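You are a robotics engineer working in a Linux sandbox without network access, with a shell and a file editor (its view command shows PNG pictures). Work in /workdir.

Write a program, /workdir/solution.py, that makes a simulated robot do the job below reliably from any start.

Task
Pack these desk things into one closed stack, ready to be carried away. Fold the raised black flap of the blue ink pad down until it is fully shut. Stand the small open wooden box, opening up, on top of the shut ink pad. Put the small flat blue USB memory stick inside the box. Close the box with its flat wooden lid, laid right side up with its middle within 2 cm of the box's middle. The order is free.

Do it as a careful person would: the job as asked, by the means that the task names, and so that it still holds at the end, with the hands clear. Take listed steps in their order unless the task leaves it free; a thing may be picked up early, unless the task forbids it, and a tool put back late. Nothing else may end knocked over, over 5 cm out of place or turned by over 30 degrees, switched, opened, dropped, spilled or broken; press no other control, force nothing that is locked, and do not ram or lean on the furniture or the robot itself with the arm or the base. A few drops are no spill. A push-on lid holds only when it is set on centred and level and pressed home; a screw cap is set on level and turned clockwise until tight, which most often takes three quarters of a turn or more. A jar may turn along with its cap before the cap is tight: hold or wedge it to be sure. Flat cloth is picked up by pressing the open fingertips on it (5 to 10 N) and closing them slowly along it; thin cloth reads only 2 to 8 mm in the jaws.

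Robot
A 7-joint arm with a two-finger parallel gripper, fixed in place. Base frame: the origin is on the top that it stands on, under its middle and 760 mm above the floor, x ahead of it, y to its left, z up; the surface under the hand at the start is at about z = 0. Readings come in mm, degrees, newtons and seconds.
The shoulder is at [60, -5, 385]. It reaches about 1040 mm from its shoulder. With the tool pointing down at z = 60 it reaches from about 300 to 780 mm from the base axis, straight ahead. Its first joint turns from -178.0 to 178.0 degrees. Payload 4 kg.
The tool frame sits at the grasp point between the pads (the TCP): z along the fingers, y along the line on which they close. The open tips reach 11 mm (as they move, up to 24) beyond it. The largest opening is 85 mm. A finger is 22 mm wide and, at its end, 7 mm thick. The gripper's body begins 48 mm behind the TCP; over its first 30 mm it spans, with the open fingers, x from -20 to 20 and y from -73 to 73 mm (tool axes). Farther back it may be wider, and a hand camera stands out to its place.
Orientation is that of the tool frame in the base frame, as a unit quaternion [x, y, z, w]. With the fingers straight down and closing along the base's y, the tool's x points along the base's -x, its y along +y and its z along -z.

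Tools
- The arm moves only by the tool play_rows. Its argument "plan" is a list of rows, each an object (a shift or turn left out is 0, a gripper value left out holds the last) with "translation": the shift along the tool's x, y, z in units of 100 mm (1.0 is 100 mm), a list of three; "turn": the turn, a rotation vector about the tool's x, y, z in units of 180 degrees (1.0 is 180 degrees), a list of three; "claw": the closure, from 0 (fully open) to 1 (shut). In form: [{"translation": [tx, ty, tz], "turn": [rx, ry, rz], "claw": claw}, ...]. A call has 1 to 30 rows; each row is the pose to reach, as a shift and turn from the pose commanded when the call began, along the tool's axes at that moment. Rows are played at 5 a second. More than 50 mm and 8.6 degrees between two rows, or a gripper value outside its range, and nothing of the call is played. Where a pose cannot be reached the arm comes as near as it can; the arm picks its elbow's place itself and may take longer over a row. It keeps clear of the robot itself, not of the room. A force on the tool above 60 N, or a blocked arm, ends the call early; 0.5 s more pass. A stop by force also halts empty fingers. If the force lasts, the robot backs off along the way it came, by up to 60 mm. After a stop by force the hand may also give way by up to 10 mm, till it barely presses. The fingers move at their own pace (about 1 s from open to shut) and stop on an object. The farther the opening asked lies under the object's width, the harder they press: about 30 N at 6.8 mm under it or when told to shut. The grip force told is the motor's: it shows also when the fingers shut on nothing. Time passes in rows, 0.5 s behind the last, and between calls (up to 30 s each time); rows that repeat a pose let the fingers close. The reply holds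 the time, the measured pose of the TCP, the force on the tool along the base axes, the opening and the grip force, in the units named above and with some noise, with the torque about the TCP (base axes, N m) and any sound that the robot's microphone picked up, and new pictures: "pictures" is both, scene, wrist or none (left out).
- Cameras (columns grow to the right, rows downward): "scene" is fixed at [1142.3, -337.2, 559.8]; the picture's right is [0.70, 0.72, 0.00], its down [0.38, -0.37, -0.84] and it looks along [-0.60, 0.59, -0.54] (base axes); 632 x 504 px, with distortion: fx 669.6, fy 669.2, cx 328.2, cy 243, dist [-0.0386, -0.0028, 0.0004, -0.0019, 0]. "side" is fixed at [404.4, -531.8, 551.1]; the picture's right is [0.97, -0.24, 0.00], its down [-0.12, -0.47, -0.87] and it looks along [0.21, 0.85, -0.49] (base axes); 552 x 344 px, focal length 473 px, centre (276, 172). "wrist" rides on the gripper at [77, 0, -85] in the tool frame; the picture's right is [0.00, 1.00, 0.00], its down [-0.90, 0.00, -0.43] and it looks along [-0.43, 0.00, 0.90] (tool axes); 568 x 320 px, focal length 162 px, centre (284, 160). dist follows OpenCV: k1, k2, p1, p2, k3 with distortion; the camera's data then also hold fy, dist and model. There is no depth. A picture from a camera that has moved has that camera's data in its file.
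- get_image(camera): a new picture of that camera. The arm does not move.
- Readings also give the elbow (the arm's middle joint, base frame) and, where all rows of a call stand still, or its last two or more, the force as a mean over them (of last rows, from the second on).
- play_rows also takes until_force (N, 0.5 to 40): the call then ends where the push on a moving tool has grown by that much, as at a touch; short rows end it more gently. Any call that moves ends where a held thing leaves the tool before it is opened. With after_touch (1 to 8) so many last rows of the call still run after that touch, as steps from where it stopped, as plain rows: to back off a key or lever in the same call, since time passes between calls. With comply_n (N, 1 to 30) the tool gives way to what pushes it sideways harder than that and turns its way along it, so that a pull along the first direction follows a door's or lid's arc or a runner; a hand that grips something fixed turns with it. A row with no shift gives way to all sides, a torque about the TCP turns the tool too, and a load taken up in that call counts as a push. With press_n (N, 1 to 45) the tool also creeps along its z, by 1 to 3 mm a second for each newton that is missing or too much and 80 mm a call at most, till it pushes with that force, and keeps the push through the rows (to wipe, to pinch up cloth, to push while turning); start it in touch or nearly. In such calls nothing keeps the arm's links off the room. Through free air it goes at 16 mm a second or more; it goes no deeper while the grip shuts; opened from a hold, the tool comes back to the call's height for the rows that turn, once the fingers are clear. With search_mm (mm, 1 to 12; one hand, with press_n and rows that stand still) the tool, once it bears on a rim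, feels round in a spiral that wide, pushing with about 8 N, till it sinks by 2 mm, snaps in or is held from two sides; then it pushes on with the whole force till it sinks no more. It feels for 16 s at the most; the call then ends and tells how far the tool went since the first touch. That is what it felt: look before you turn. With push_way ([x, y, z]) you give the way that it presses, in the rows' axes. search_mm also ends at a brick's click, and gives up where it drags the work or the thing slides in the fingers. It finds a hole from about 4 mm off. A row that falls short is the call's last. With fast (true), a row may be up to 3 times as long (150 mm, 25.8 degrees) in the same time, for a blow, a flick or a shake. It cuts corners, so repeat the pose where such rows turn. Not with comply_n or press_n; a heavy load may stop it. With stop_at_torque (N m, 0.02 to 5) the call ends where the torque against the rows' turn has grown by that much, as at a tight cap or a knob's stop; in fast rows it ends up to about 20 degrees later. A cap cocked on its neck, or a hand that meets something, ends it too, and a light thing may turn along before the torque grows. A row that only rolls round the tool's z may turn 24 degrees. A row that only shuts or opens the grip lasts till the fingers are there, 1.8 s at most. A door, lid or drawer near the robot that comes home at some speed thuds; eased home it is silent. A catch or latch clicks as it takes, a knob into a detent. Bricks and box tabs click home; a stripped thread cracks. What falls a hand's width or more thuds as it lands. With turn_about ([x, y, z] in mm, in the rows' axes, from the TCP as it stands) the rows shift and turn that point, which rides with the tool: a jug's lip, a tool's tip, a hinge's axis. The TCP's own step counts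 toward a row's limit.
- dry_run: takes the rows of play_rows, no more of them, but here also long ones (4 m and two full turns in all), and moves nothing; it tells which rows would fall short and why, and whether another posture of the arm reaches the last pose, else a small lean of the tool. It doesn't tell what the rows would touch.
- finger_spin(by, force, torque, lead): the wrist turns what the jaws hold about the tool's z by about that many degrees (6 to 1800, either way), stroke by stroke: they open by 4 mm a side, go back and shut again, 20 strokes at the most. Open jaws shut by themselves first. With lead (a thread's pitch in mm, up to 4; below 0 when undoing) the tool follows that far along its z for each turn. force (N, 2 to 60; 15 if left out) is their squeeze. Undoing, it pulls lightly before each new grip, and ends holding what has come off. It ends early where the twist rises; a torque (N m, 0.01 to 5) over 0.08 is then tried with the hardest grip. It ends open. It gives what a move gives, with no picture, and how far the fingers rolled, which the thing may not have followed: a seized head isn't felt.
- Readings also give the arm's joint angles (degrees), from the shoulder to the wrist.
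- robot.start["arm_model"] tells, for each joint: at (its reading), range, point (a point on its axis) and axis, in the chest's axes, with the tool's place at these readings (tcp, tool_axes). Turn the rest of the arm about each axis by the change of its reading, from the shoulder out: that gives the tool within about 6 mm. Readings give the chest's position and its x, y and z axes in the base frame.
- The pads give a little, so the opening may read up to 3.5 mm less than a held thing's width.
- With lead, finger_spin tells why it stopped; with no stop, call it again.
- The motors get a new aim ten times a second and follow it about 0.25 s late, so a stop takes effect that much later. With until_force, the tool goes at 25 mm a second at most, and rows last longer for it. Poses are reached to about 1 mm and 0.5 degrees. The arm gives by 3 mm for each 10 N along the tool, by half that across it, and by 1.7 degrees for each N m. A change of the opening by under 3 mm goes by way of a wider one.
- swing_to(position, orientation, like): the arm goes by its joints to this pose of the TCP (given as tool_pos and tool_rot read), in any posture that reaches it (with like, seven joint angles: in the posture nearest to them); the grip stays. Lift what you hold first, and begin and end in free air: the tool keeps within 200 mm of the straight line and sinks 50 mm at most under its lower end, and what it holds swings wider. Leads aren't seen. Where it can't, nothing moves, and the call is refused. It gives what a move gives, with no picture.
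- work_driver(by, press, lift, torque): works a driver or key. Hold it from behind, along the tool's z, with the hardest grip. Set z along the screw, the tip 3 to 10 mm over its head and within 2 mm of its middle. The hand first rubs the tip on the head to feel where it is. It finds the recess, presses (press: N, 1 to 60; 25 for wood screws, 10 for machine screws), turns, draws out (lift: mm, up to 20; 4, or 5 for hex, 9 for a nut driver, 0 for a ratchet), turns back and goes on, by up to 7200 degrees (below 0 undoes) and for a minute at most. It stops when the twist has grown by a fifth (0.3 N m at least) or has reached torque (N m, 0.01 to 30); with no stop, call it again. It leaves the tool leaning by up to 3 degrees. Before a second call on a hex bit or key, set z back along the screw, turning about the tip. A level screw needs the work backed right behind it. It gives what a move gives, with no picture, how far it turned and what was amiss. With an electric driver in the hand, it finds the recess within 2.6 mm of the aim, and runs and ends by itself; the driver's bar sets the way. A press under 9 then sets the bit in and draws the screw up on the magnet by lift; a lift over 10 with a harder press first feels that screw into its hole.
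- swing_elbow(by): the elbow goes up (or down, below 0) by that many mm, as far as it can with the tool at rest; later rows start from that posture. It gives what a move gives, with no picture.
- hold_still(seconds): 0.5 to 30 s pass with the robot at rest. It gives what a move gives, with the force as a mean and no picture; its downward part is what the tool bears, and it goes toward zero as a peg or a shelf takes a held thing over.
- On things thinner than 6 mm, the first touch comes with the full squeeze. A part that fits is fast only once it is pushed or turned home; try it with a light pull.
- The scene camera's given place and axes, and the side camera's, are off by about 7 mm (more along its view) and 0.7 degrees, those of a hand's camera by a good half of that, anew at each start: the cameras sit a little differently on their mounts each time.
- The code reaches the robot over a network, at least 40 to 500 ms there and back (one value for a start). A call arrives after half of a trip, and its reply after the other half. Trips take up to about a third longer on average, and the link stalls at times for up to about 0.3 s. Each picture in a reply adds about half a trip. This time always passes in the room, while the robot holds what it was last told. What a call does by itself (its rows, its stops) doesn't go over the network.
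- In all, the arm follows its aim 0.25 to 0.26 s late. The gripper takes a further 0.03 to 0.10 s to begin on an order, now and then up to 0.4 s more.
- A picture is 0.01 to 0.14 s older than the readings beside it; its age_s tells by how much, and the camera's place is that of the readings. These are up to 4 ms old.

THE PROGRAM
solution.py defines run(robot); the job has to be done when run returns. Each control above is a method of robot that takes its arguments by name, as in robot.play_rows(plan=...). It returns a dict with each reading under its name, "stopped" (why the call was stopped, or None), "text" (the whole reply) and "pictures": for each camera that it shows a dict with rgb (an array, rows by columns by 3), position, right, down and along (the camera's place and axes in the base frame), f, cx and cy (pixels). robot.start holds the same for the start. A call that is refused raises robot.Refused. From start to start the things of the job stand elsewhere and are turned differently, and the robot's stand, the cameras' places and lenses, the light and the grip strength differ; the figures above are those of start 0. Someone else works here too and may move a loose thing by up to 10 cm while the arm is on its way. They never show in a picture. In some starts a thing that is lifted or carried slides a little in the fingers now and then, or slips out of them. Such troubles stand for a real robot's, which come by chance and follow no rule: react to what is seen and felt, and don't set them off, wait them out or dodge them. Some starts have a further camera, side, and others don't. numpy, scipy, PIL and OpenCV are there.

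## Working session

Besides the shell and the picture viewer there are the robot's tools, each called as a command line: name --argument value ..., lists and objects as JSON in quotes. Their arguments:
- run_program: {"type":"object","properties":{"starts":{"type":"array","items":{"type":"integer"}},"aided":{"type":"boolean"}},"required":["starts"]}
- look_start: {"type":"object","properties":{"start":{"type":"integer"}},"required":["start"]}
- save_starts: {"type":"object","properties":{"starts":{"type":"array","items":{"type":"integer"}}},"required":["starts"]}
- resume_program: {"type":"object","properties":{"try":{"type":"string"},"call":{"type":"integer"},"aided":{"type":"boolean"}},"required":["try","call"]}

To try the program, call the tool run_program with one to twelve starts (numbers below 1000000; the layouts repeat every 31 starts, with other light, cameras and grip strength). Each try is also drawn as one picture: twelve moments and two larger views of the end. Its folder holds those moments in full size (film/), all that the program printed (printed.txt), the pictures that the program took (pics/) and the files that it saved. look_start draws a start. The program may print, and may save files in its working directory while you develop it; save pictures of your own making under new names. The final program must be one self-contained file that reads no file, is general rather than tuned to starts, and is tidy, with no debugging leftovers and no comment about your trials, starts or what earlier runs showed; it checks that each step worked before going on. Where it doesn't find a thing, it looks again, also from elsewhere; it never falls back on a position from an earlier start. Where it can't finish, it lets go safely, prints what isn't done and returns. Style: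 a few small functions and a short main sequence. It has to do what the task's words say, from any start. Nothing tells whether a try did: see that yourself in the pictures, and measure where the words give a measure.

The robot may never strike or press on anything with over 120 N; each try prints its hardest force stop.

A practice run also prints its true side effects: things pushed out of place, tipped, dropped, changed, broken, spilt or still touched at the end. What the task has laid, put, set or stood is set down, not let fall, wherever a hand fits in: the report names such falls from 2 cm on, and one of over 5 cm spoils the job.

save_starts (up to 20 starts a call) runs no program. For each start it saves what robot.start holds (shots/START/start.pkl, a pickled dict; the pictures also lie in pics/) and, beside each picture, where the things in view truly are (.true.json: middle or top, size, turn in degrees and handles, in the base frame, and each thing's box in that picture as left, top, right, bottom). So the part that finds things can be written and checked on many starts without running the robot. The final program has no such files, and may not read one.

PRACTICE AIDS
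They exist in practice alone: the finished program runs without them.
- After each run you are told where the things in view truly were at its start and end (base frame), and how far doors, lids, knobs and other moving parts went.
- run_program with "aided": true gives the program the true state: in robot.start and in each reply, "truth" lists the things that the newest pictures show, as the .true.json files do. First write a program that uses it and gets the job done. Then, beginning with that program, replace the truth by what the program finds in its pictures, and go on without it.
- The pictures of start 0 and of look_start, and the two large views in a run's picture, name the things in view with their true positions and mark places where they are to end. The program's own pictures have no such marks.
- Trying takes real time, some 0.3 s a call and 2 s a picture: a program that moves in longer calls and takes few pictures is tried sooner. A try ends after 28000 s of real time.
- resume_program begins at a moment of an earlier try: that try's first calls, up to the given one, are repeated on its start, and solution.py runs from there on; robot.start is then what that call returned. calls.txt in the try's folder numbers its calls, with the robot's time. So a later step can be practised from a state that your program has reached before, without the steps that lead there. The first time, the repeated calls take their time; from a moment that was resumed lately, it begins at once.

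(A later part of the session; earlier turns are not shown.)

View /workdir/v/a.png

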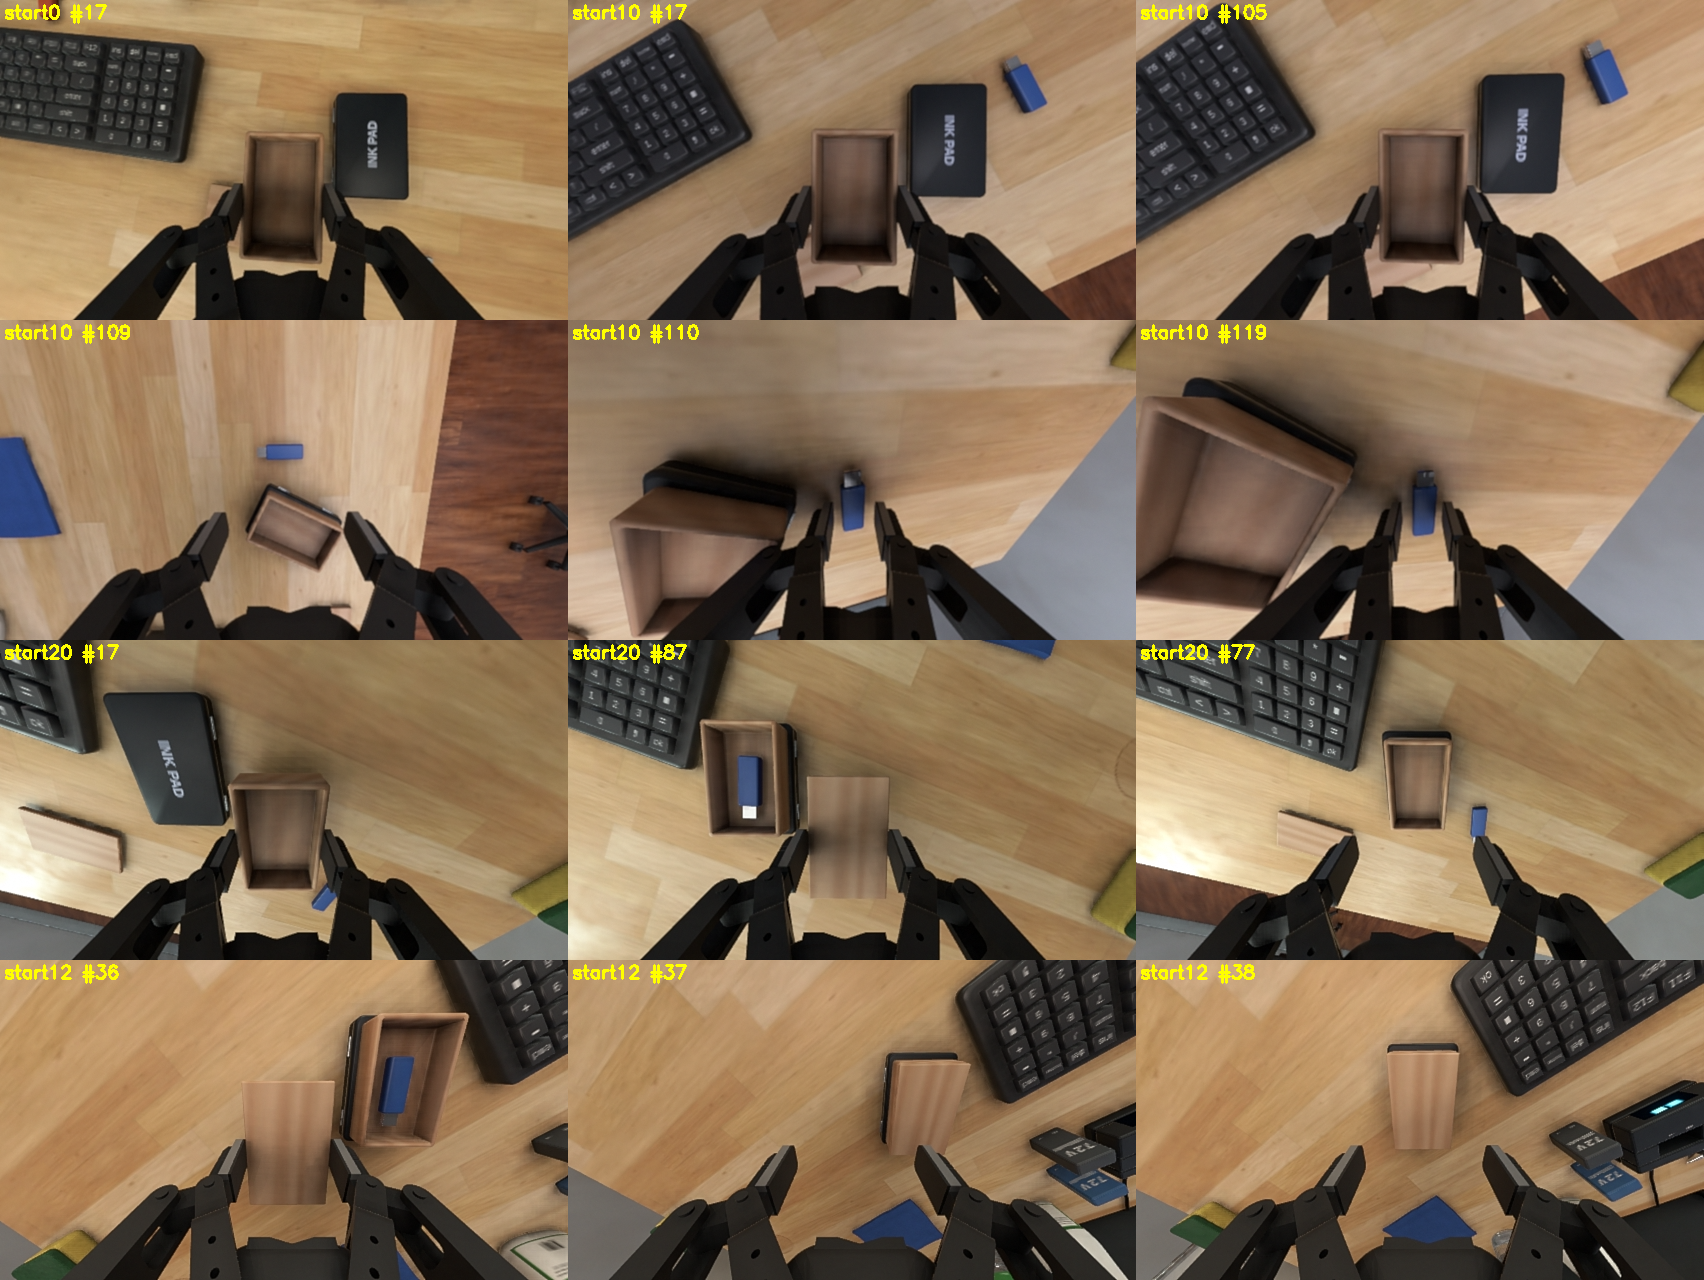

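```bash
cd /workdir && cat -n dev/main.py | sed -n 1,360p
```

```text
     1	"""Packs the ink pad, the wooden box, the memory stick and the lid into one closed stack.
     2	
     3	Lengths are in mm and angles in degrees. A thing's frame sits in the middle of its underside,
     4	with x along its long side.
     5	"""
     6	from collections import namedtuple
     7	from itertools import combinations, product
     8	
     9	import cv2
    10	import numpy as np
    11	from scipy.optimize import least_squares
    12	from scipy.spatial.transform import Rotation
    13	
    14	UP = np.array([0.0, 0.0, 1.0])
    15	SHOULDER = np.array([60.0, 0.0, 385.0])
    16	HAND_LENGTH = 309.5
    17	FULLY_OPEN = 85
    18	LOOK_HEIGHT = 110
    19	
    20	# Colours as (brightness, pinkness, yellowness) relative to the desk: mean and spread.
    21	COLOURS = {
    22	    "desk": ((-0.05, 0.0, 0.0), (0.25, 0.018, 0.06)),
    23	    "floor": ((-0.8, 0.3, 0.05), (0.4, 0.07, 0.1)),
    24	    "pale wood": ((-0.05, 0.068, -0.07), (0.22, 0.018, 0.035)),
    25	    "dark wood": ((-0.5, 0.11, -0.03), (0.3, 0.022, 0.045)),
    26	    "ink": ((-1.0, 0.24, -1.04), (0.4, 0.07, 0.13)),
    27	    "blue": ((-0.5, 0.05, -0.68), (0.45, 0.08, 0.14)),
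    28	    "black": ((-1.6, 0.04, -0.27), (0.6, 0.07, 0.14)),
    29	}
    30	
    31	# A level rectangle of edges. wall: seen from outside (1), from inside (-1) or always (0).
    32	# shade: its outside is mostly brighter (1), darker (-1) or either (0).
    33	Outline = namedtuple("Outline", "half_length half_width height wall shade")
    34	# colours: its own, then what may lie in it. likeness: the least that counts as found.
    35	# seat: its height over the desk in the finished stack. outlines: its top comes first.
    36	Kind = namedtuple("Kind", "name colours likeness seat outlines")
    37	OPEN_PAD = Kind("open ink pad", ("ink",), 0.5, 0, (Outline(48.5, 29.7, 13, 0, -1),))
    38	PAD = Kind("shut ink pad", ("black",), 0.55, 0, (Outline(54, 35, 16, 0, 1), Outline(55, 36, 2, 1, 1)))
    39	BOX = Kind("box", ("dark wood", "blue"), 0.4, 16, (Outline(48.7, 30.3, 24, 0, -1), Outline(45.2, 27, 24, 0, 1),
    40	                                                   Outline(49, 31, 0.5, 1, 0), Outline(45, 27, 4, -1, 0)))
    41	STICK = Kind("memory stick", ("blue",), 0.58, 20, (Outline(22.3, 9.2, 9.5, 0, 1), Outline(22.5, 9.5, 1, 1, 1)))
    42	LID = Kind("lid", ("pale wood",), 0.4, 37, (Outline(48.5, 30.5, 8, 0, -1), Outline(48.7, 30.7, 3.3, 1, 0)))
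    43	
    44	# How a thing is moved: onto what; its width; the opening to take it and to let it go; the fingertips'
    45	# height over its underside; how far the hand may lean sideways; its height on the way; how exactly it must lie.
    46	Move = namedtuple("Move", "onto width opening release tips roll carry slack")
    47	MOVES = {
    48	    BOX: Move(PAD, 62, 80, 74, 8, 8, 34, 9),
    49	    STICK: Move(BOX, 19, 32, 24, 2, 12, 47, 25),
    50	    LID: Move(BOX, 62, 77, 72, 2, 2, 47, 3),
    51	}
    52	
    53	
    54	class Mishap(Exception):
    55	    """A step went wrong in a way that looking and trying again may mend."""
    56	
    57	
    58	class Stuck(Exception):
    59	    """The job cannot be finished."""
    60	
    61	
    62	# ---------------------------------------------------------------- geometry
    63	
    64	def turn(rotation_vectors):
    65	    return Rotation.from_rotvec(rotation_vectors, degrees=True).as_matrix()
    66	
    67	
    68	def turn_vector(axes):
    69	    return Rotation.from_matrix(axes).as_rotvec(degrees=True)
    70	
    71	
    72	def wrap(angle, period=360):
    73	    return (angle + period / 2) % period - period / 2
    74	
    75	
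    76	def bearing(vector):
    77	    return np.degrees(np.arctan2(vector[1], vector[0]))
    78	
    79	
    80	def apart(a, b):
    81	    return np.linalg.norm((a - b)[..., :2], axis=-1)
    82	
    83	
    84	def grid(middle, half, step):
    85	    x, y = np.meshgrid(*[np.arange(-half, half + step / 2, step)] * 2)
    86	    return middle + np.stack([x, y, 0 * x], -1)
    87	
    88	
    89	class Pose(namedtuple("Pose", "at axes")):
    90	    def point(self, local):
    91	        return self.at + np.asarray(local) @ self.axes.T
    92	
    93	    def then(self, other):
    94	        return Pose(self.point(other.at), self.axes @ other.axes)
    95	
    96	    def inverse(self):
    97	        return Pose(-self.at @ self.axes, self.axes.T)
    98	
    99	    def moved(self, by):
   100	        return Pose(self.at + by, self.axes)
   101	
   102	    def turned(self, yaw):
   103	        return Pose(self.at, self.axes @ turn(UP * yaw))
   104	
   105	    def level(self, height):
   106	        return Pose(np.r_[self.at[:2], height], turn(UP * bearing(self.axes[:, 0])))
   107	
   108	    def tilt(self):
   109	        return np.degrees(np.arccos(min(1, self.axes[2, 2])))
   110	
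   111	
   112	# ---------------------------------------------------------------- pictures
   113	
   114	def sample(image, pixels):
   115	    flat = pixels.reshape(len(pixels), -1, 2).astype(np.float32)
   116	    return cv2.remap(image, flat, None, cv2.INTER_LINEAR).reshape(pixels.shape[:-1] + image.shape[2:])
   117	
   118	
   119	class Camera:
   120	    """A picture's geometry; mount corrects the given place (shift and turn in the camera's axes)."""
   121	
   122	    def __init__(self, picture, mount):
   123	        given = Pose(np.array(picture["position"]), np.column_stack([picture[k] for k in ("right", "down", "along")]))
   124	        self.origin, self.axes = given.then(Pose(mount[:3], turn(mount[3:6])))
   125	        self.focal, self.centre = picture["f"], np.array([picture["cx"], picture["cy"]]) - 0.5
   126	
   127	    def pixels(self, points):
   128	        local = (points - self.origin) @ self.axes
   129	        return local[..., :2] / np.maximum(local[..., 2:], 1) * self.focal + self.centre
   130	
   131	    def on_plane(self, pixels, height):
   132	        rays = np.c_[(pixels - self.centre) / self.focal, np.ones(len(pixels))] @ self.axes.T
   133	        return self.origin + rays * (height - self.origin[2]) / rays[:, 2:]
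   134	
   135	
   136	def tones(rgb):
   137	    """Brightness, pinkness and yellowness relative to the desk, which cancels exposure and colour cast."""
   138	    red, green, blue = np.moveaxis(np.log(cv2.GaussianBlur(np.float32(rgb), (0, 0), 0.7) + 8), -1, 0)
   139	    tone = np.dstack([green, red - green - 0.7 * (green - blue), green - blue])
   140	    wood = (green > np.median(green) - 0.1) & (green - blue > 0.15) & (red > green - 0.05)
   141	    return tone - np.median(tone[wood if wood.any() else ~wood], axis=0)
   142	
   143	
   144	class View(Camera):
   145	    """A picture as maps: each colour's likelihood, the edges' slopes and what is not hidden."""
   146	
   147	    def __init__(self, picture, mount=np.zeros(6)):
   148	        super().__init__(picture, mount)
   149	        tone = tones(picture["rgb"])
   150	        odds = {name: np.exp(-0.5 * np.square((tone - mean) / spread).sum(-1)) / np.prod(spread)
   151	                for name, (mean, spread) in COLOURS.items()}
   152	        total = sum(odds.values()) + 2
   153	        self.colour = {name: np.float32(odd / total) for name, odd in odds.items()}
   154	        shade = np.dstack([2 * np.exp(tone[..., 0] / 2), 3 * tone[..., 1], 1.3 * tone[..., 2]])
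   155	        slopes = np.gradient(shade, axis=(1, 0))
   156	        busy = cv2.GaussianBlur(np.sqrt(np.square(slopes).sum((0, 3))), (0, 0), 2)
   157	        self.slopes = [slope / (0.04 + 1.6 * busy[..., None]) for slope in slopes]
   158	        self.clear = np.ones_like(busy)
   159	        for polygon in picture.get("hidden", ()):
   160	            self.hide(polygon)
   161	
   162	    def hide(self, polygon):
   163	        for image in (self.clear, *self.slopes):
   164	            cv2.fillPoly(image, [np.int32(self.pixels(polygon))], 0)
   165	
   166	
   167	def share(views, colour, points):
   168	    """How far each point has this colour in the views that show it; 0.5 where none does."""
   169	    seen, votes = 0.1, 0.05
   170	    for view in views:
   171	        pixels = view.pixels(points)
   172	        clear = sample(view.clear, pixels)
   173	        seen, votes = seen + clear, votes + clear * sample(view.colour[colour], pixels)
   174	    return votes / seen
   175	
   176	
   177	# ---------------------------------------------------------------- calibration on the desk's grain
   178	
   179	def grain(picture, camera, points):
   180	    """The wood grain at these points of the desk as a grey image, and where there is wood."""
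   181	    red, green, blue = np.moveaxis(sample(np.float32(picture["rgb"]), camera.pixels(points)), -1, 0)
   182	    wood = (red > 1.1 * blue) & (green > 0.62 * red) & (green > 0.45 * np.percentile(picture["rgb"][..., 1], 85))
   183	    wood = cv2.erode(np.uint8(wood), np.ones((15, 15)))
   184	    grey = np.log(red + green + blue + 10)
   185	    detail = cv2.GaussianBlur(grey, (0, 0), 0.8) - cv2.GaussianBlur(grey, (0, 0), 5)
   186	    return np.clip(detail, -0.06, 0.06) * wood, wood
   187	
   188	
   189	def grain_matches(pictures, mount, middle, levels):
   190	    """Pixels of pairs of pictures that show the same spot of the desk."""
   191	    points = grid(middle, 240, 1.5)
   192	    cameras = [Camera(picture, mount) for picture in pictures]
   193	    maps = [grain(picture, camera, points) for picture, camera in zip(pictures, cameras)]
   194	    for i, j in combinations(range(len(pictures)), 2):
   195	        first, second = (np.uint8(128 + 2000 * maps[k][0]) for k in (i, j))
   196	        both = cv2.erode(maps[i][1] & maps[j][1], np.ones((15, 15)))
   197	        spots = cv2.goodFeaturesToTrack(first, 150, 0.02, 10, mask=both, blockSize=11)
   198	        if spots is None:
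   199	            continue
   200	        there = cv2.calcOpticalFlowPyrLK(first, second, spots, None, maxLevel=levels)[0]
   201	        back = cv2.calcOpticalFlowPyrLK(second, first, there, None, maxLevel=levels)[0]
   202	        good = apart(back, spots)[:, 0] < 0.5
   203	        yield [(k, cameras[k].pixels(points[0, 0] + np.pad(1.5 * cells[good, 0], ((0, 0), (0, 1)))))
   204	               for k, cells in ((i, spots), (j, there))]
   205	
   206	
   207	def calibrate(pictures, middle, desk=None):
   208	    """The hand camera's mount and the desk's height (unless given) at which the pictures agree."""
   209	    def agreement(height):
   210	        points = grid(np.r_[middle[:2], height], 200, 4)
   211	        maps = np.array([grain(picture, Camera(picture, np.zeros(6)), points)[0] for picture in pictures])
   212	        return np.square(maps.sum(0)).sum() / (np.square(maps).sum() + 1e-9)
   213	
   214	    def misfit(guess):
   215	        cameras = [Camera(picture, guess) for picture in pictures]
   216	        gaps = [cameras[i].on_plane(a, guess[6]) - cameras[j].on_plane(b, guess[6]) for (i, a), (j, b) in matches]
   217	        prior = np.r_[guess[:3] / 10, guess[3:6]]
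   218	        known = [] if desk is None else np.full(500, guess[6] - desk)
   219	        return np.concatenate([gap[:, :2].ravel() for gap in gaps] + [prior, known])
   220	
   221	    guess = np.r_[np.zeros(6), max(range(-100, 101, 10), key=agreement) if desk is None else desk]
   222	    for levels in (2, 0):
   223	        matches = list(grain_matches(pictures, guess, np.r_[middle[:2], guess[6]], levels))
   224	        guess = least_squares(misfit, guess, loss="soft_l1").x
   225	        guess = least_squares(misfit, guess, loss="cauchy", f_scale=0.5).x
   226	    return guess[:6], guess[6]
   227	
   228	
   229	# ---------------------------------------------------------------- finding things
   230	
   231	def candidates(kind, views, near, radius, step=2.5):
   232	    """The two best level poses round near whose top has the kind's colour while its surroundings don't."""
   233	    top = kind.outlines[0]
   234	    points = grid(near + UP * 0.7 * top.height, radius + 70, step)
   235	    colour = share(views, kind.colours[0], points)
   236	    yaws, scores = np.arange(0, 180, 6), []
   237	    for yaw in yaws:
   238	        x, y, _ = np.moveaxis(abs(grid(0, 75, step) @ turn(UP * yaw)), -1, 0)
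   239	        outside = np.maximum(x - top.half_length, y - top.half_width)
   240	        inner, ring = outside < 0, (outside > 4) & (outside < 16)
   241	        scores.append(cv2.filter2D(colour, -1, np.float32(inner / inner.sum() - ring / ring.sum())))
   242	    best = np.where(apart(points, near) < radius, np.max(scores, 0), 0)
   243	    for _ in range(2):
   244	        cell = np.unravel_index(best.argmax(), best.shape)
   245	        yield best[cell], Pose(np.r_[points[cell][:2], near[2]], turn(UP * yaws[np.argmax(scores, 0)[cell]]))
   246	        best[apart(points, points[cell]) < 30] = 0
   247	
   248	
   249	def sides(outline, margin=0):
   250	    """Points along the four sides of an outline grown by margin."""
   251	    along = np.linspace(-0.85, 0.85, 12)
   252	    return np.array([np.c_[(x - y * along) * outline.half_length + x * margin,
   253	                           (y + x * along) * outline.half_width + y * margin, 0 * along + outline.height]
   254	                     for x, y in ((1, 0), (-1, 0), (0, 1), (0, -1))])
   255	
   256	
   257	def edge_strength(kind, view, at, axes):
   258	    """For many poses, how clearly the view shows the kind's edges there."""
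   259	    points = np.concatenate([sides(outline) for outline in kind.outlines])
   260	    _, _, _, wall, shade = np.repeat(kind.outlines, 4, axis=0).T
   261	    normals = np.tile([(1, 0, 0), (-1, 0, 0), (0, 1, 0), (0, -1, 0)], (len(kind.outlines), 1)) * wall[:, None]
   262	    normals[:, 2] = wall == 0
   263	    to_base = axes.transpose(0, 2, 1)
   264	    world = points @ to_base[:, None] + at[:, None, None]
   265	    visible = np.clip((normals @ to_base * (view.origin - world[:, :, 0])).sum(-1) / 20, 0, 1)
   266	    pixels = view.pixels(world)
   267	    run = pixels[:, :, -1:] - pixels[:, :, :1]
   268	    run /= np.linalg.norm(run, axis=-1, keepdims=True) + 1e-6
   269	    dx, dy = (sample(slope, pixels).reshape(*pixels.shape[:2], 2, -1, 3).mean(3) for slope in view.slopes)
   270	    outward = dy * run[..., :1] - dx * run[..., 1:]
   271	    outward[..., 0] *= np.where(outward[..., 0] * shade[:, None] < 0, 0.3, 1)
   272	    return (np.log1p(np.linalg.norm(outward, axis=-1)).mean(-1) * visible).sum(-1)
   273	
   274	
   275	def fit(kind, views, pose, spread=(3, 3, 0, 0, 0, 3)):
   276	    """Shifts and turns the pose, by about spread in its own axes, until its edges match the views."""
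   277	    random = np.random.default_rng(0)
   278	    freedom = np.count_nonzero(spread)
   279	    steps = random.normal(0, spread, (100 * freedom ** 2, 6))
   280	    for done in range(4 * freedom):
   281	        at, axes = pose.point(steps[:, :3]), pose.axes @ turn(steps[:, 3:])
   282	        score = np.mean([edge_strength(kind, view, at, axes) for view in views], axis=0)
   283	        elite = steps[np.argsort(-score)[:20]]
   284	        a, b, c = elite[random.integers(20, size=(3, 180))]
   285	        steps = np.r_[elite, a + (b - c) / 3 + random.normal(0, spread, a.shape) / 4 * 0.5 ** (done / freedom)]
   286	    return score.max(), Pose(at[score.argmax()], axes[score.argmax()])
   287	
   288	
   289	def likeness(kind, views, pose):
   290	    """Near 1 where the top has the kind's colour and that colour ends on all four sides."""
   291	    top = kind.outlines[0]
   292	    inside = sum(share(views, colour, pose.point(sides(top) * (0.7, 0.5, 1))).mean() for colour in kind.colours)
   293	    outside = share(views, kind.colours[0], pose.point(sides(top, 8 + 0.6 * top.height) * (1, 1, 0.5))).mean(1)
   294	    return min(inside, 1) - np.sort(outside)[-2:].mean()
   295	
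   296	
   297	def locate(kind, views, areas, may_lean=False):
   298	    """The kind's pose within the areas (middle at the height of its underside, radius), or None."""
   299	    guesses = sorted((guess for area in areas for guess in candidates(kind, views, *area)), key=lambda g: -g[0])
   300	    guesses = [pose for score, pose in guesses[:3] if score > max(0.2, 0.6 * guesses[0][0])]
   301	    fits = [fit(kind, views, pose) for pose in guesses]
   302	    if may_lean and guesses:
   303	        score, pose = fit(kind, views, guesses[0], (4, 4, 6, 12, 12, 4))
   304	        fits.append((score / 1.2, pose))
   305	    fits = [(score, pose) for score, pose in fits if likeness(kind, views, pose) > kind.likeness]
   306	    return max(fits, key=lambda f: f[0])[1] if fits else None
   307	
   308	
   309	# ---------------------------------------------------------------- the arm
   310	
   311	def tip_reach(opening):
   312	    """How far the fingertips reach beyond the TCP."""
   313	    return np.sqrt(57.15 ** 2 - (opening / 2 - 4.9) ** 2) - 32.6
   314	
   315	
   316	def wrist(pose):
   317	    return pose.point(-HAND_LENGTH * UP) - SHOULDER
   318	
   319	
   320	def wrist_roll(pose):
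   321	    """The hand's turn against the arm: 0 with the camera on the far side."""
   322	    return wrap(bearing(pose.axes[:, 1]) + 90 - bearing(wrist(pose)))
   323	
   324	
   325	def strain(pose):
   326	    """How awkward a hand pose is for the arm; over 8 it is out of reach."""
   327	    reach = np.linalg.norm(wrist(pose))
   328	    return (wrist_roll(pose) / 125) ** 4 + max(0, reach - 620) / 100 + max(0, reach - 714, 265 - reach)
   329	
   330	
   331	def hand_axes(yaw, pitch=0, roll=0):
   332	    """Fingers down, the camera towards yaw; pitch tips the fingers that way."""
   333	    return Rotation.from_euler("ZYX", [yaw, -pitch, 180 + roll], degrees=True).as_matrix()
   334	
   335	
   336	def fingertips_at(point, axes, opening):
   337	    """The hand pose whose fingertips are round the point, their lowest corner at its height."""
   338	    corner = 11 * abs(axes[2, 0]) + (opening / 2 + 4) * abs(axes[2, 1])
   339	    return Pose(point + corner * UP - tip_reach(opening) * axes[:, 2], axes)
   340	
   341	
   342	def easiest(effort, yaws=(0, 180), max_roll=0):
   343	    """The hand axes with the least effort(axes) and lean, and that cost."""
   344	    options = product(yaws, range(-15, 56, 5), range(-max_roll, max_roll + 1, 2))
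   345	    return min(((effort(hand_axes(yaw, pitch, roll)) + (pitch / (25 if pitch > 0 else 12)) ** 2
   346	                 + (roll / (max_roll + 0.1)) ** 2 + yaw % 180 / 90, hand_axes(yaw, pitch, roll))
   347	                for yaw, pitch, roll in options), key=lambda option: option[0])
   348	
   349	
   350	class Hand:
   351	    def __init__(self, robot):
   352	        self.robot, self.held_width = robot, None
   353	        self.read(robot.start)
   354	
   355	    def read(self, reply):
   356	        self.pose = Pose(np.array(reply["tool_pos"]), Rotation.from_quat(reply["tool_rot"]).as_matrix())
   357	        self.opening, self.joints = reply["opening"], np.array(reply["joint angles"])
   358	        stopped = reply.get("stopped") or ""
   359	        if self.held_width and (self.opening < self.held_width - 5 or "left the tool" in stopped):
   360	            self.held_width = None
```

```bash
cd /workdir && cat -n dev/main.py | sed -n 360,760p
```

```text
   360	            self.held_width = None
   361	            raise Mishap("the thing slipped out of the fingers")
   362	        return stopped
   363	
   364	    def follow(self, poses, step=40, **limits):
   365	        """Moves through the poses in straight lines; true if a touch (until_force) ended the move."""
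   366	        path = [self.pose]
   367	        for goal in poses:
   368	            start = path[-1]
   369	            shift, twist = goal.at - start.at, turn_vector(start.axes.T @ goal.axes)
   370	            count = int(max(np.linalg.norm(shift) / step, np.linalg.norm(twist) / 8)) + 1
   371	            path += [Pose(start.at + shift * part, start.axes @ turn(twist * part))
   372	                     for part in np.arange(1, count + 1) / count]
   373	        for first in range(1, len(path), 30):
   374	            rows = [self.pose.inverse().then(pose) for pose in path[first:first + 30]]
   375	            plan = [{"translation": (row.at / 100).tolist(), "turn": (turn_vector(row.axes) / 180).tolist()}
   376	                    for row in rows]
   377	            stopped = self.read(self.robot.play_rows(plan=plan, **limits))
   378	            if "as was asked" in stopped:
   379	                return True
   380	            if "left the tool" in stopped:
   381	                return self.follow(path[first:], step, **limits)
   382	            if stopped:
   383	                raise Mishap(stopped)
   384	        return False
   385	
   386	    def travel(self, goal):
   387	        """Moves through free air, turning the hand the way round that the last joint allows."""
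   388	        start = self.pose
   389	        roll = self.joints[6] + wrap(wrist_roll(start) - self.joints[6])
   390	        swing = UP * (wrist_roll(goal) - roll + wrap(bearing(wrist(goal)) - bearing(wrist(start))))
   391	        lean = turn_vector((turn(swing) @ start.axes).T @ goal.axes)
   392	        legs = int(abs(swing[2]) // 45) + 1
   393	        for part in np.arange(1, legs + 1) / legs:
   394	            axes = turn(swing * part) @ start.axes @ turn(lean * part)
   395	            self.follow([Pose(start.at + (goal.at - start.at) * part, axes)])
   396	            self.tuck_elbow()
   397	        self.follow([goal])
   398	
   399	    def tuck_elbow(self):
   400	        """Keeps the elbow high and a little to the left; turning the hand makes it sag sideways."""
   401	        off = 20 - self.joints[2]
   402	        if abs(off) > 10:
   403	            like = self.joints + off * np.array([0.55, 0, 1, 0, -0.7, 0, 0.55])
   404	            quaternion = Rotation.from_matrix(self.pose.axes).as_quat()
   405	            try:
   406	                self.read(self.robot.swing_to(position=self.pose.at.tolist(), orientation=quaternion.tolist(),
   407	                                              like=like.tolist()))
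   408	            except self.robot.Refused:
   409	                self.read(self.robot.swing_elbow(by=300))
   410	
   411	    def rise_to(self, height):
   412	        if height > self.pose.at[2] + 3:
   413	            self.follow([self.pose.moved(UP * (height - self.pose.at[2]))], step=20)
   414	
   415	    def set_opening(self, width):
   416	        self.held_width = None
   417	        self.read(self.robot.play_rows(plan=[{"claw": 1 - width / FULLY_OPEN}]))
   418	
   419	    def picture(self):
   420	        """A picture from the hand camera, with the outlines of the fingers that hide part of it."""
   421	        picture = self.robot.get_image(camera="wrist")["pictures"]["wrist"]
   422	        gap, tip = self.opening / 2 - 1, tip_reach(self.opening) + 2
   423	        finger = np.array([(12, gap + 10, tip), (12, gap, tip), (-12, gap, tip), (-12, gap, -35),
   424	                           (-12, 0, -35), (-12, 0, -60), (20, 80, -60), (16, 45 + gap / 2, -25)])
   425	        return dict(picture, hidden=[self.pose.point(finger * (1, side, 1)) for side in (-1, 1)])
   426	
   427	
   428	# ---------------------------------------------------------------- keeping track of the things
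   429	
   430	class Bench:
   431	    """The hand, the calibration and where each thing was last seen."""
   432	
   433	    def __init__(self, robot):
   434	        self.robot, self.hand = robot, Hand(robot)
   435	        self.mount, self.desk, self.seen = np.zeros(6), 0.0, {}
   436	        self.middle = self.hand.pose.at * (1, 1, 0)
   437	
   438	    def view(self):
   439	        return View(self.hand.picture(), self.mount)
   440	
   441	    def note(self, kinds, views, near, radius, close=False):
   442	        """Looks for the kinds round near, in close views also on the pad; returns those found."""
   443	        found = {}
   444	        for kind in kinds:
   445	            areas = [(np.r_[near[:2], self.desk], radius)]
   446	            stacked = close and kind in MOVES and PAD in self.seen and apart(near, self.seen[PAD].at) < radius
   447	            if stacked:
   448	                areas += [(self.seen[PAD].at + UP * height, 80) for height in {kind.seat, min(20, kind.seat)}]
   449	            pose = locate(kind, views, areas, may_lean=close and kind in MOVES)
   450	            if pose is not None:
   451	                found[kind] = self.seen[kind] = pose
   452	        return found
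   453	
   454	    def glance(self, kinds):
   455	        """A rough look for the kinds with the fixed camera."""
   456	        picture = self.robot.get_image(camera="scene")["pictures"]["scene"]
   457	        return self.note(kinds, [View(picture)], self.middle, 500)
   458	
   459	    def survey(self, sideways=0):
   460	        """Pictures from four sides, high over the middle of the things."""
   461	        outward = self.middle - SHOULDER * (1, 1, 0)
   462	        centre = Pose(SHOULDER * (1, 1, 0), turn(UP * bearing(outward)))
   463	        distance, way = np.clip(np.linalg.norm(outward), 380, 560), 1 if self.hand.joints[6] > 0 else -1
   464	        self.hand.set_opening(FULLY_OPEN)
   465	        pictures = []
   466	        for out, height, yaw, pitch in (0, 220, 100, 0), (50, 190, 35, 15), (-30, 170, -35, 0), (30, 190, -100, 15):
   467	            self.hand.travel(centre.then(Pose((distance + out, sideways, height), hand_axes(way * yaw, pitch))))
   468	            pictures.append(self.hand.picture())
   469	        return pictures
   470	
   471	    def look(self, spot):
   472	        """Two close views of a spot: one from above, one from a little towards the middle."""
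   473	        def stand(axes):
   474	            back = axes[:, 0] * (1, 1, 0) * (17 + 140 * axes[2, 0])
   475	            return spot.level(self.desk).then(Pose(UP * LOOK_HEIGHT - back, axes))
   476	
   477	        first = stand(easiest(lambda axes: strain(stand(axes)), (0, 90, 180, 270))[1])
   478	        self.hand.rise_to(self.desk + LOOK_HEIGHT)
   479	        self.hand.set_opening(FULLY_OPEN)
   480	        views = []
   481	        for pose in first.moved(70 * turn(UP * bearing(self.middle - spot.at))[:, 0]), first:
   482	            self.hand.travel(pose)
   483	            views.append(self.view())
   484	        return views
   485	
   486	    def find(self, kind):
   487	        """The kind's pose from close by, searching more widely if it is not where it was last seen."""
   488	        for sideways in (0, 0, 60, -60, 0):
   489	            for _ in range(2 if kind in self.seen else 0):
   490	                spot = self.seen[kind]
   491	                if not self.note([kind], self.look(spot), spot.at, 200, close=True):
   492	                    break
   493	                if apart(spot.at, self.seen[kind].at) < 40:
   494	                    return self.seen[kind]
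   495	            self.hand.rise_to(self.desk + LOOK_HEIGHT)
   496	            views = [View(picture, self.mount) for picture in self.survey(sideways)]
   497	            if not self.note([kind], views, self.middle, 380):
   498	                self.glance([kind])
   499	        raise Stuck(f"the {kind.name} is not to be found")
   500	
   501	
   502	def get_bearings(bench):
   503	    """Finds the things roughly, calibrates the hand camera over them and finds them again with it."""
   504	    kinds = (OPEN_PAD, BOX, STICK, LID)
   505	    if bench.glance(kinds):
   506	        bench.middle = np.mean([pose.at for pose in bench.seen.values()], axis=0)
   507	    bench.pictures = bench.survey()
   508	    bench.mount, bench.desk = calibrate(bench.pictures, bench.hand.pose.at)
   509	    if bench.note(kinds, [View(picture, bench.mount) for picture in bench.pictures], bench.middle, 350):
   510	        bench.middle = np.mean([pose.at for pose in bench.seen.values()], axis=0) * (1, 1, 0)
   511	
   512	
   513	# ---------------------------------------------------------------- the flap
   514	
   515	def on_flap(angle, out, behind=0):
   516	    """A point by the flap, in the pad's frame with x away from the hinge."""
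   517	    return np.array([-37, 0, 8]) + turn([0, -angle, 0]) @ (out, 0, behind)
   518	
   519	
   520	def flap_shows(views, front):
   521	    """How far the views show a raised black flap at the back of this pad frame."""
   522	    points = np.array([[on_flap(110, out) + (0, y, 0) for y in range(-45, 46, 10)] for out in range(25, 66, 10)])
   523	    return share(views, "black", front.point(points)).mean()
   524	
   525	
   526	def fold_flap(bench, front):
   527	    """Sweeps the shut fingers over the flap from behind and presses it home; returns the height felt."""
   528	    hand = bench.hand
   529	    path = [on_flap(angle, 58, 8) - (11, 0, 0) for angle in range(110, 9, -10)]
   530	    path.insert(0, path[0] - (22, 0, 0))
   531	
   532	    def pose_at(point, axes):
   533	        return front.then(Pose(point - tip_reach(0) * axes[:, 2], axes))
   534	
   535	    _, axes = easiest(lambda axes: max(strain(pose_at(path[k], axes)) for k in (0, -1)), max_roll=10)
   536	    behind = pose_at(path[0], axes)
   537	    hand.travel(behind.moved(UP * 40))
   538	    if hand.follow([behind], until_force=3) or flap_shows([bench.view()], front) < 0.45:
   539	        raise Mishap("the flap is not where it was")
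   540	    hand.set_opening(0)
   541	    hand.follow([pose_at(point, axes) for point in path], step=12, until_force=8)
   542	    if not hand.follow([hand.pose.moved(-18 * UP)], step=1.5, until_force=4):
   543	        raise Mishap("the fingers missed the flap")
   544	    return hand.pose.at[2] - fingertips_at(np.zeros(3), hand.pose.axes, 0).at[2]
   545	
   546	
   547	def shut_flap(bench):
   548	    pad = bench.find(OPEN_PAD)
   549	    for _ in range(5):
   550	        views = bench.look(pad)
   551	        if bench.note([OPEN_PAD], views, pad.at, 200, close=True):
   552	            pad = bench.seen[OPEN_PAD]
   553	        front = max(pad.turned(90), pad.turned(-90), key=lambda pose: flap_shows(views, pose))
   554	        try:
   555	            desk = fold_flap(bench, front) - PAD.outlines[0].height
   556	        except Mishap as mishap:
   557	            print("Trying again:", mishap)
   558	            continue
   559	        if abs(desk - bench.desk) < 4 and bench.note([PAD], bench.look(pad), pad.at, 40, close=True):
   560	            bench.mount, bench.desk = calibrate(bench.pictures, bench.middle, desk)
   561	            bench.seen[PAD] = bench.seen[PAD].level(bench.desk)
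   562	            return
   563	    raise Stuck("the flap does not shut")
   564	
   565	
   566	# ---------------------------------------------------------------- moving things
   567	
   568	def seat(bench, kind):
   569	    """Where the kind belongs, going by where the thing under it was last seen."""
   570	    return bench.seen[MOVES[kind].onto].level(bench.desk + kind.seat)
   571	
   572	
   573	def in_place(bench, kind):
   574	    if kind not in bench.seen or MOVES[kind].onto not in bench.seen:
   575	        return False
   576	    off = seat(bench, kind).inverse().then(bench.seen[kind])
   577	    askew = 0 if kind is STICK else max(abs(wrap(bearing(off.axes[:, 0]), 180)), off.tilt())
   578	    return max(np.linalg.norm(off.at[:2]), askew) < MOVES[kind].slack and abs(off.at[2]) < 5
   579	
   580	
   581	def either_way(pose, grip):
   582	    """The easier of the two hand poses that put a thing, held at grip, at this pose or turned half round."""
   583	    return min((pose.turned(yaw).then(grip.inverse()) for yaw in (0, 180)), key=strain)
   584	
   585	
   586	def drag(bench, kind):
   587	    """Slides a thing that cannot be gripped where it lies to bare desk, under the shut fingertips."""
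   588	    hand, pose = bench.hand, bench.seen[kind]
   589	    views, top = bench.look(pose), pose.point(UP * kind.outlines[-1].height)
   590	    shifts = [70 * turn(UP * yaw)[:, 0] for yaw in range(0, 360, 20)]
   591	    ground = np.r_[top[:2], bench.desk]
   592	    shift = max(shifts, key=lambda shift: share(views, "desk", grid(ground + shift, 60, 5)).mean()
   593	                - apart(top + shift, bench.middle) / 1000)
   594	    frame = pose.level(top[2])
   595	    _, axes = easiest(lambda axes: strain(frame.then(fingertips_at(np.zeros(3), axes, 0))), (0, 90, 180, 270))
   596	    touch = frame.then(fingertips_at(np.zeros(3), axes, 0))
   597	    hand.set_opening(0)
   598	    hand.travel(touch.moved(UP * 50))
   599	    if hand.follow([touch.moved(-10 * UP)], step=4, until_force=3):
   600	        hand.follow([hand.pose.moved(shift)], step=4, press_n=4)
   601	        bench.seen[kind] = pose.moved(shift)
   602	
   603	
   604	def pick_up(bench, kind):
   605	    """Grips the thing and lifts it; returns its pose in the hand, or None if the fingers don't get at it."""
   606	    hand, move, pose = bench.hand, MOVES[kind], bench.find(kind)
   607	    tips = UP * move.tips
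   608	    if kind is LID and pose.at[2] > bench.desk + LID.seat - 5:
   609	        tips = UP * (bench.desk + LID.seat + 4.5 - pose.at[2])
   610	
   611	    def effort(axes):
   612	        hold = fingertips_at(tips, axes, move.width)
   613	        return strain(pose.then(hold)) + strain(either_way(seat(bench, kind), hold.inverse()))
   614	
   615	    cost, axes = easiest(effort, max_roll=move.roll)
   616	    if cost > 12 or pose.tilt() > 25:
   617	        return None
   618	    grasp = pose.then(fingertips_at(tips, axes, move.width))
   619	    hand.travel(grasp.moved(UP * 60))
   620	    hand.set_opening(move.opening)
   621	    hand.follow([grasp.moved(20 * pose.axes[:, 2])], until_force=4)
   622	    hand.follow([grasp], step=5, until_force=4)
   623	    view = bench.view()
   624	    now = fit(kind, [view], pose)[1]
   625	    bare = share([view], "desk", now.point(sides(kind.outlines[0], -4))).mean(1)
   626	    if bare.max() > 0.65 or apart(now.at, pose.at) > 6:
   627	        raise Mishap(f"the {kind.name} is not where it was")
   628	    if np.linalg.norm(hand.pose.at - grasp.at) > 4:
   629	        return None
   630	    hand.set_opening(move.width - 10)
   631	    if not -6 < hand.opening - move.width < 4:
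   632	        return None
   633	    hand.held_width, grip = hand.opening, hand.pose.inverse().then(now)
   634	    grip = grip.moved((0, -hand.pose.inverse().point(now.point(tips))[1], 0)) if abs(axes[2, 1]) < 0.05 else grip
   635	    hand.follow([hand.pose.moved(UP * max(8, bench.desk + move.carry - pose.at[2]))], step=12)
   636	    return grip
   637	
   638	
   639	def take_aim(bench, kind, grip):
   640	    """From beside the seat, measures the held thing and the one it goes onto; returns the grip, or None."""
   641	    hand, move = bench.hand, MOVES[kind]
   642	    over = either_way(seat(bench, kind), grip).moved(UP * (move.carry - kind.seat))
   643	    heading = turn(UP * (bearing(over.axes[:, 1]) + 90))
   644	    hand.travel(min((over.moved(heading @ (-45, side, 0)) for side in (-90, 90)),
   645	                    key=lambda pose: strain(pose) + apart(pose.at, hand.pose.at) / 100))
   646	    view = bench.view()
   647	    held = fit(kind, [view], hand.pose.then(grip), (3, 1, 0, 0, 0, 1))[1]
   648	    corners = sides(kind.outlines[0], 4).reshape(-1, 3)
   649	    view.hide(held.point(corners[cv2.convexHull(np.float32(corners[:, :2]), returnPoints=False)[:, 0]]))
   650	    base = locate(move.onto, [view], [(bench.seen[move.onto].at, 40)])
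   651	    if base is None:
   652	        return None
   653	    bench.seen[move.onto] = base
   654	    return hand.pose.inverse().then(held)
   655	
   656	
   657	def put_down(bench, kind, grip, pose):
   658	    """Lowers the held thing at this pose until it touches, and lets go."""
   659	    hand, move = bench.hand, MOVES[kind]
   660	    goal = either_way(pose, grip)
   661	    hand.travel(goal.moved(UP * (bench.desk + move.carry - pose.at[2])))
   662	    hand.follow([goal.moved(UP * 7)], step=5, until_force=3)
   663	    hand.follow([goal.moved(UP * -6)], step=2, until_force=3)
   664	    bench.seen[kind] = hand.pose.then(grip)
   665	    hand.set_opening(move.release)
   666	    hand.rise_to(bench.desk + LOOK_HEIGHT)
   667	
   668	
   669	def transfer(bench, kind):
   670	    if MOVES[kind].onto not in bench.seen:
   671	        bench.find(MOVES[kind].onto)
   672	    grip = pick_up(bench, kind)
   673	    if grip is None:
   674	        bench.hand.set_opening(MOVES[kind].opening)
   675	        return drag(bench, kind)
   676	    origin = bench.seen[kind]
   677	    try:
   678	        aimed = take_aim(bench, kind, grip)
   679	        if aimed is None:
   680	            put_down(bench, kind, grip, origin)
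   681	            bench.find(MOVES[kind].onto)
   682	        else:
   683	            put_down(bench, kind, aimed, seat(bench, kind))
   684	    except Mishap:
   685	        bench.seen[kind] = bench.hand.pose.then(grip)
   686	        raise
   687	
   688	
   689	def next_to_move(bench):
   690	    """Looks at the stack and returns the lowest thing that is not in place, or None if all are."""
   691	    views = bench.look(bench.seen[PAD])
   692	    near = bench.seen[PAD].at
   693	    if bench.note([LID], views, near, 90, close=True) and bench.seen[LID].at[2] > bench.desk + 6:
   694	        return None if all(in_place(bench, kind) for kind in MOVES) else LID
   695	    for kind in BOX, STICK:
   696	        if not (bench.note([kind], views, near, 90, close=True) and in_place(bench, kind)):
   697	            return kind
   698	    return LID
   699	
   700	
   701	def build_stack(bench):
   702	    for _ in range(14):
   703	        try:
   704	            kind = next_to_move(bench)
   705	            if kind is None:
   706	                return
   707	            transfer(bench, kind)
   708	        except Mishap as mishap:
   709	            print("Trying again:", mishap)
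   710	    raise Stuck("too many tries")
   711	
   712	
   713	def run(robot):
   714	    bench = Bench(robot)
   715	    try:
   716	        get_bearings(bench)
   717	        shut_flap(bench)
   718	        build_stack(bench)
   719	        print("The stack is packed.")
   720	    except (Stuck, Mishap) as reason:
   721	        print("Not finished:", reason)
   722	    bench.hand.rise_to(bench.desk + LOOK_HEIGHT)
```

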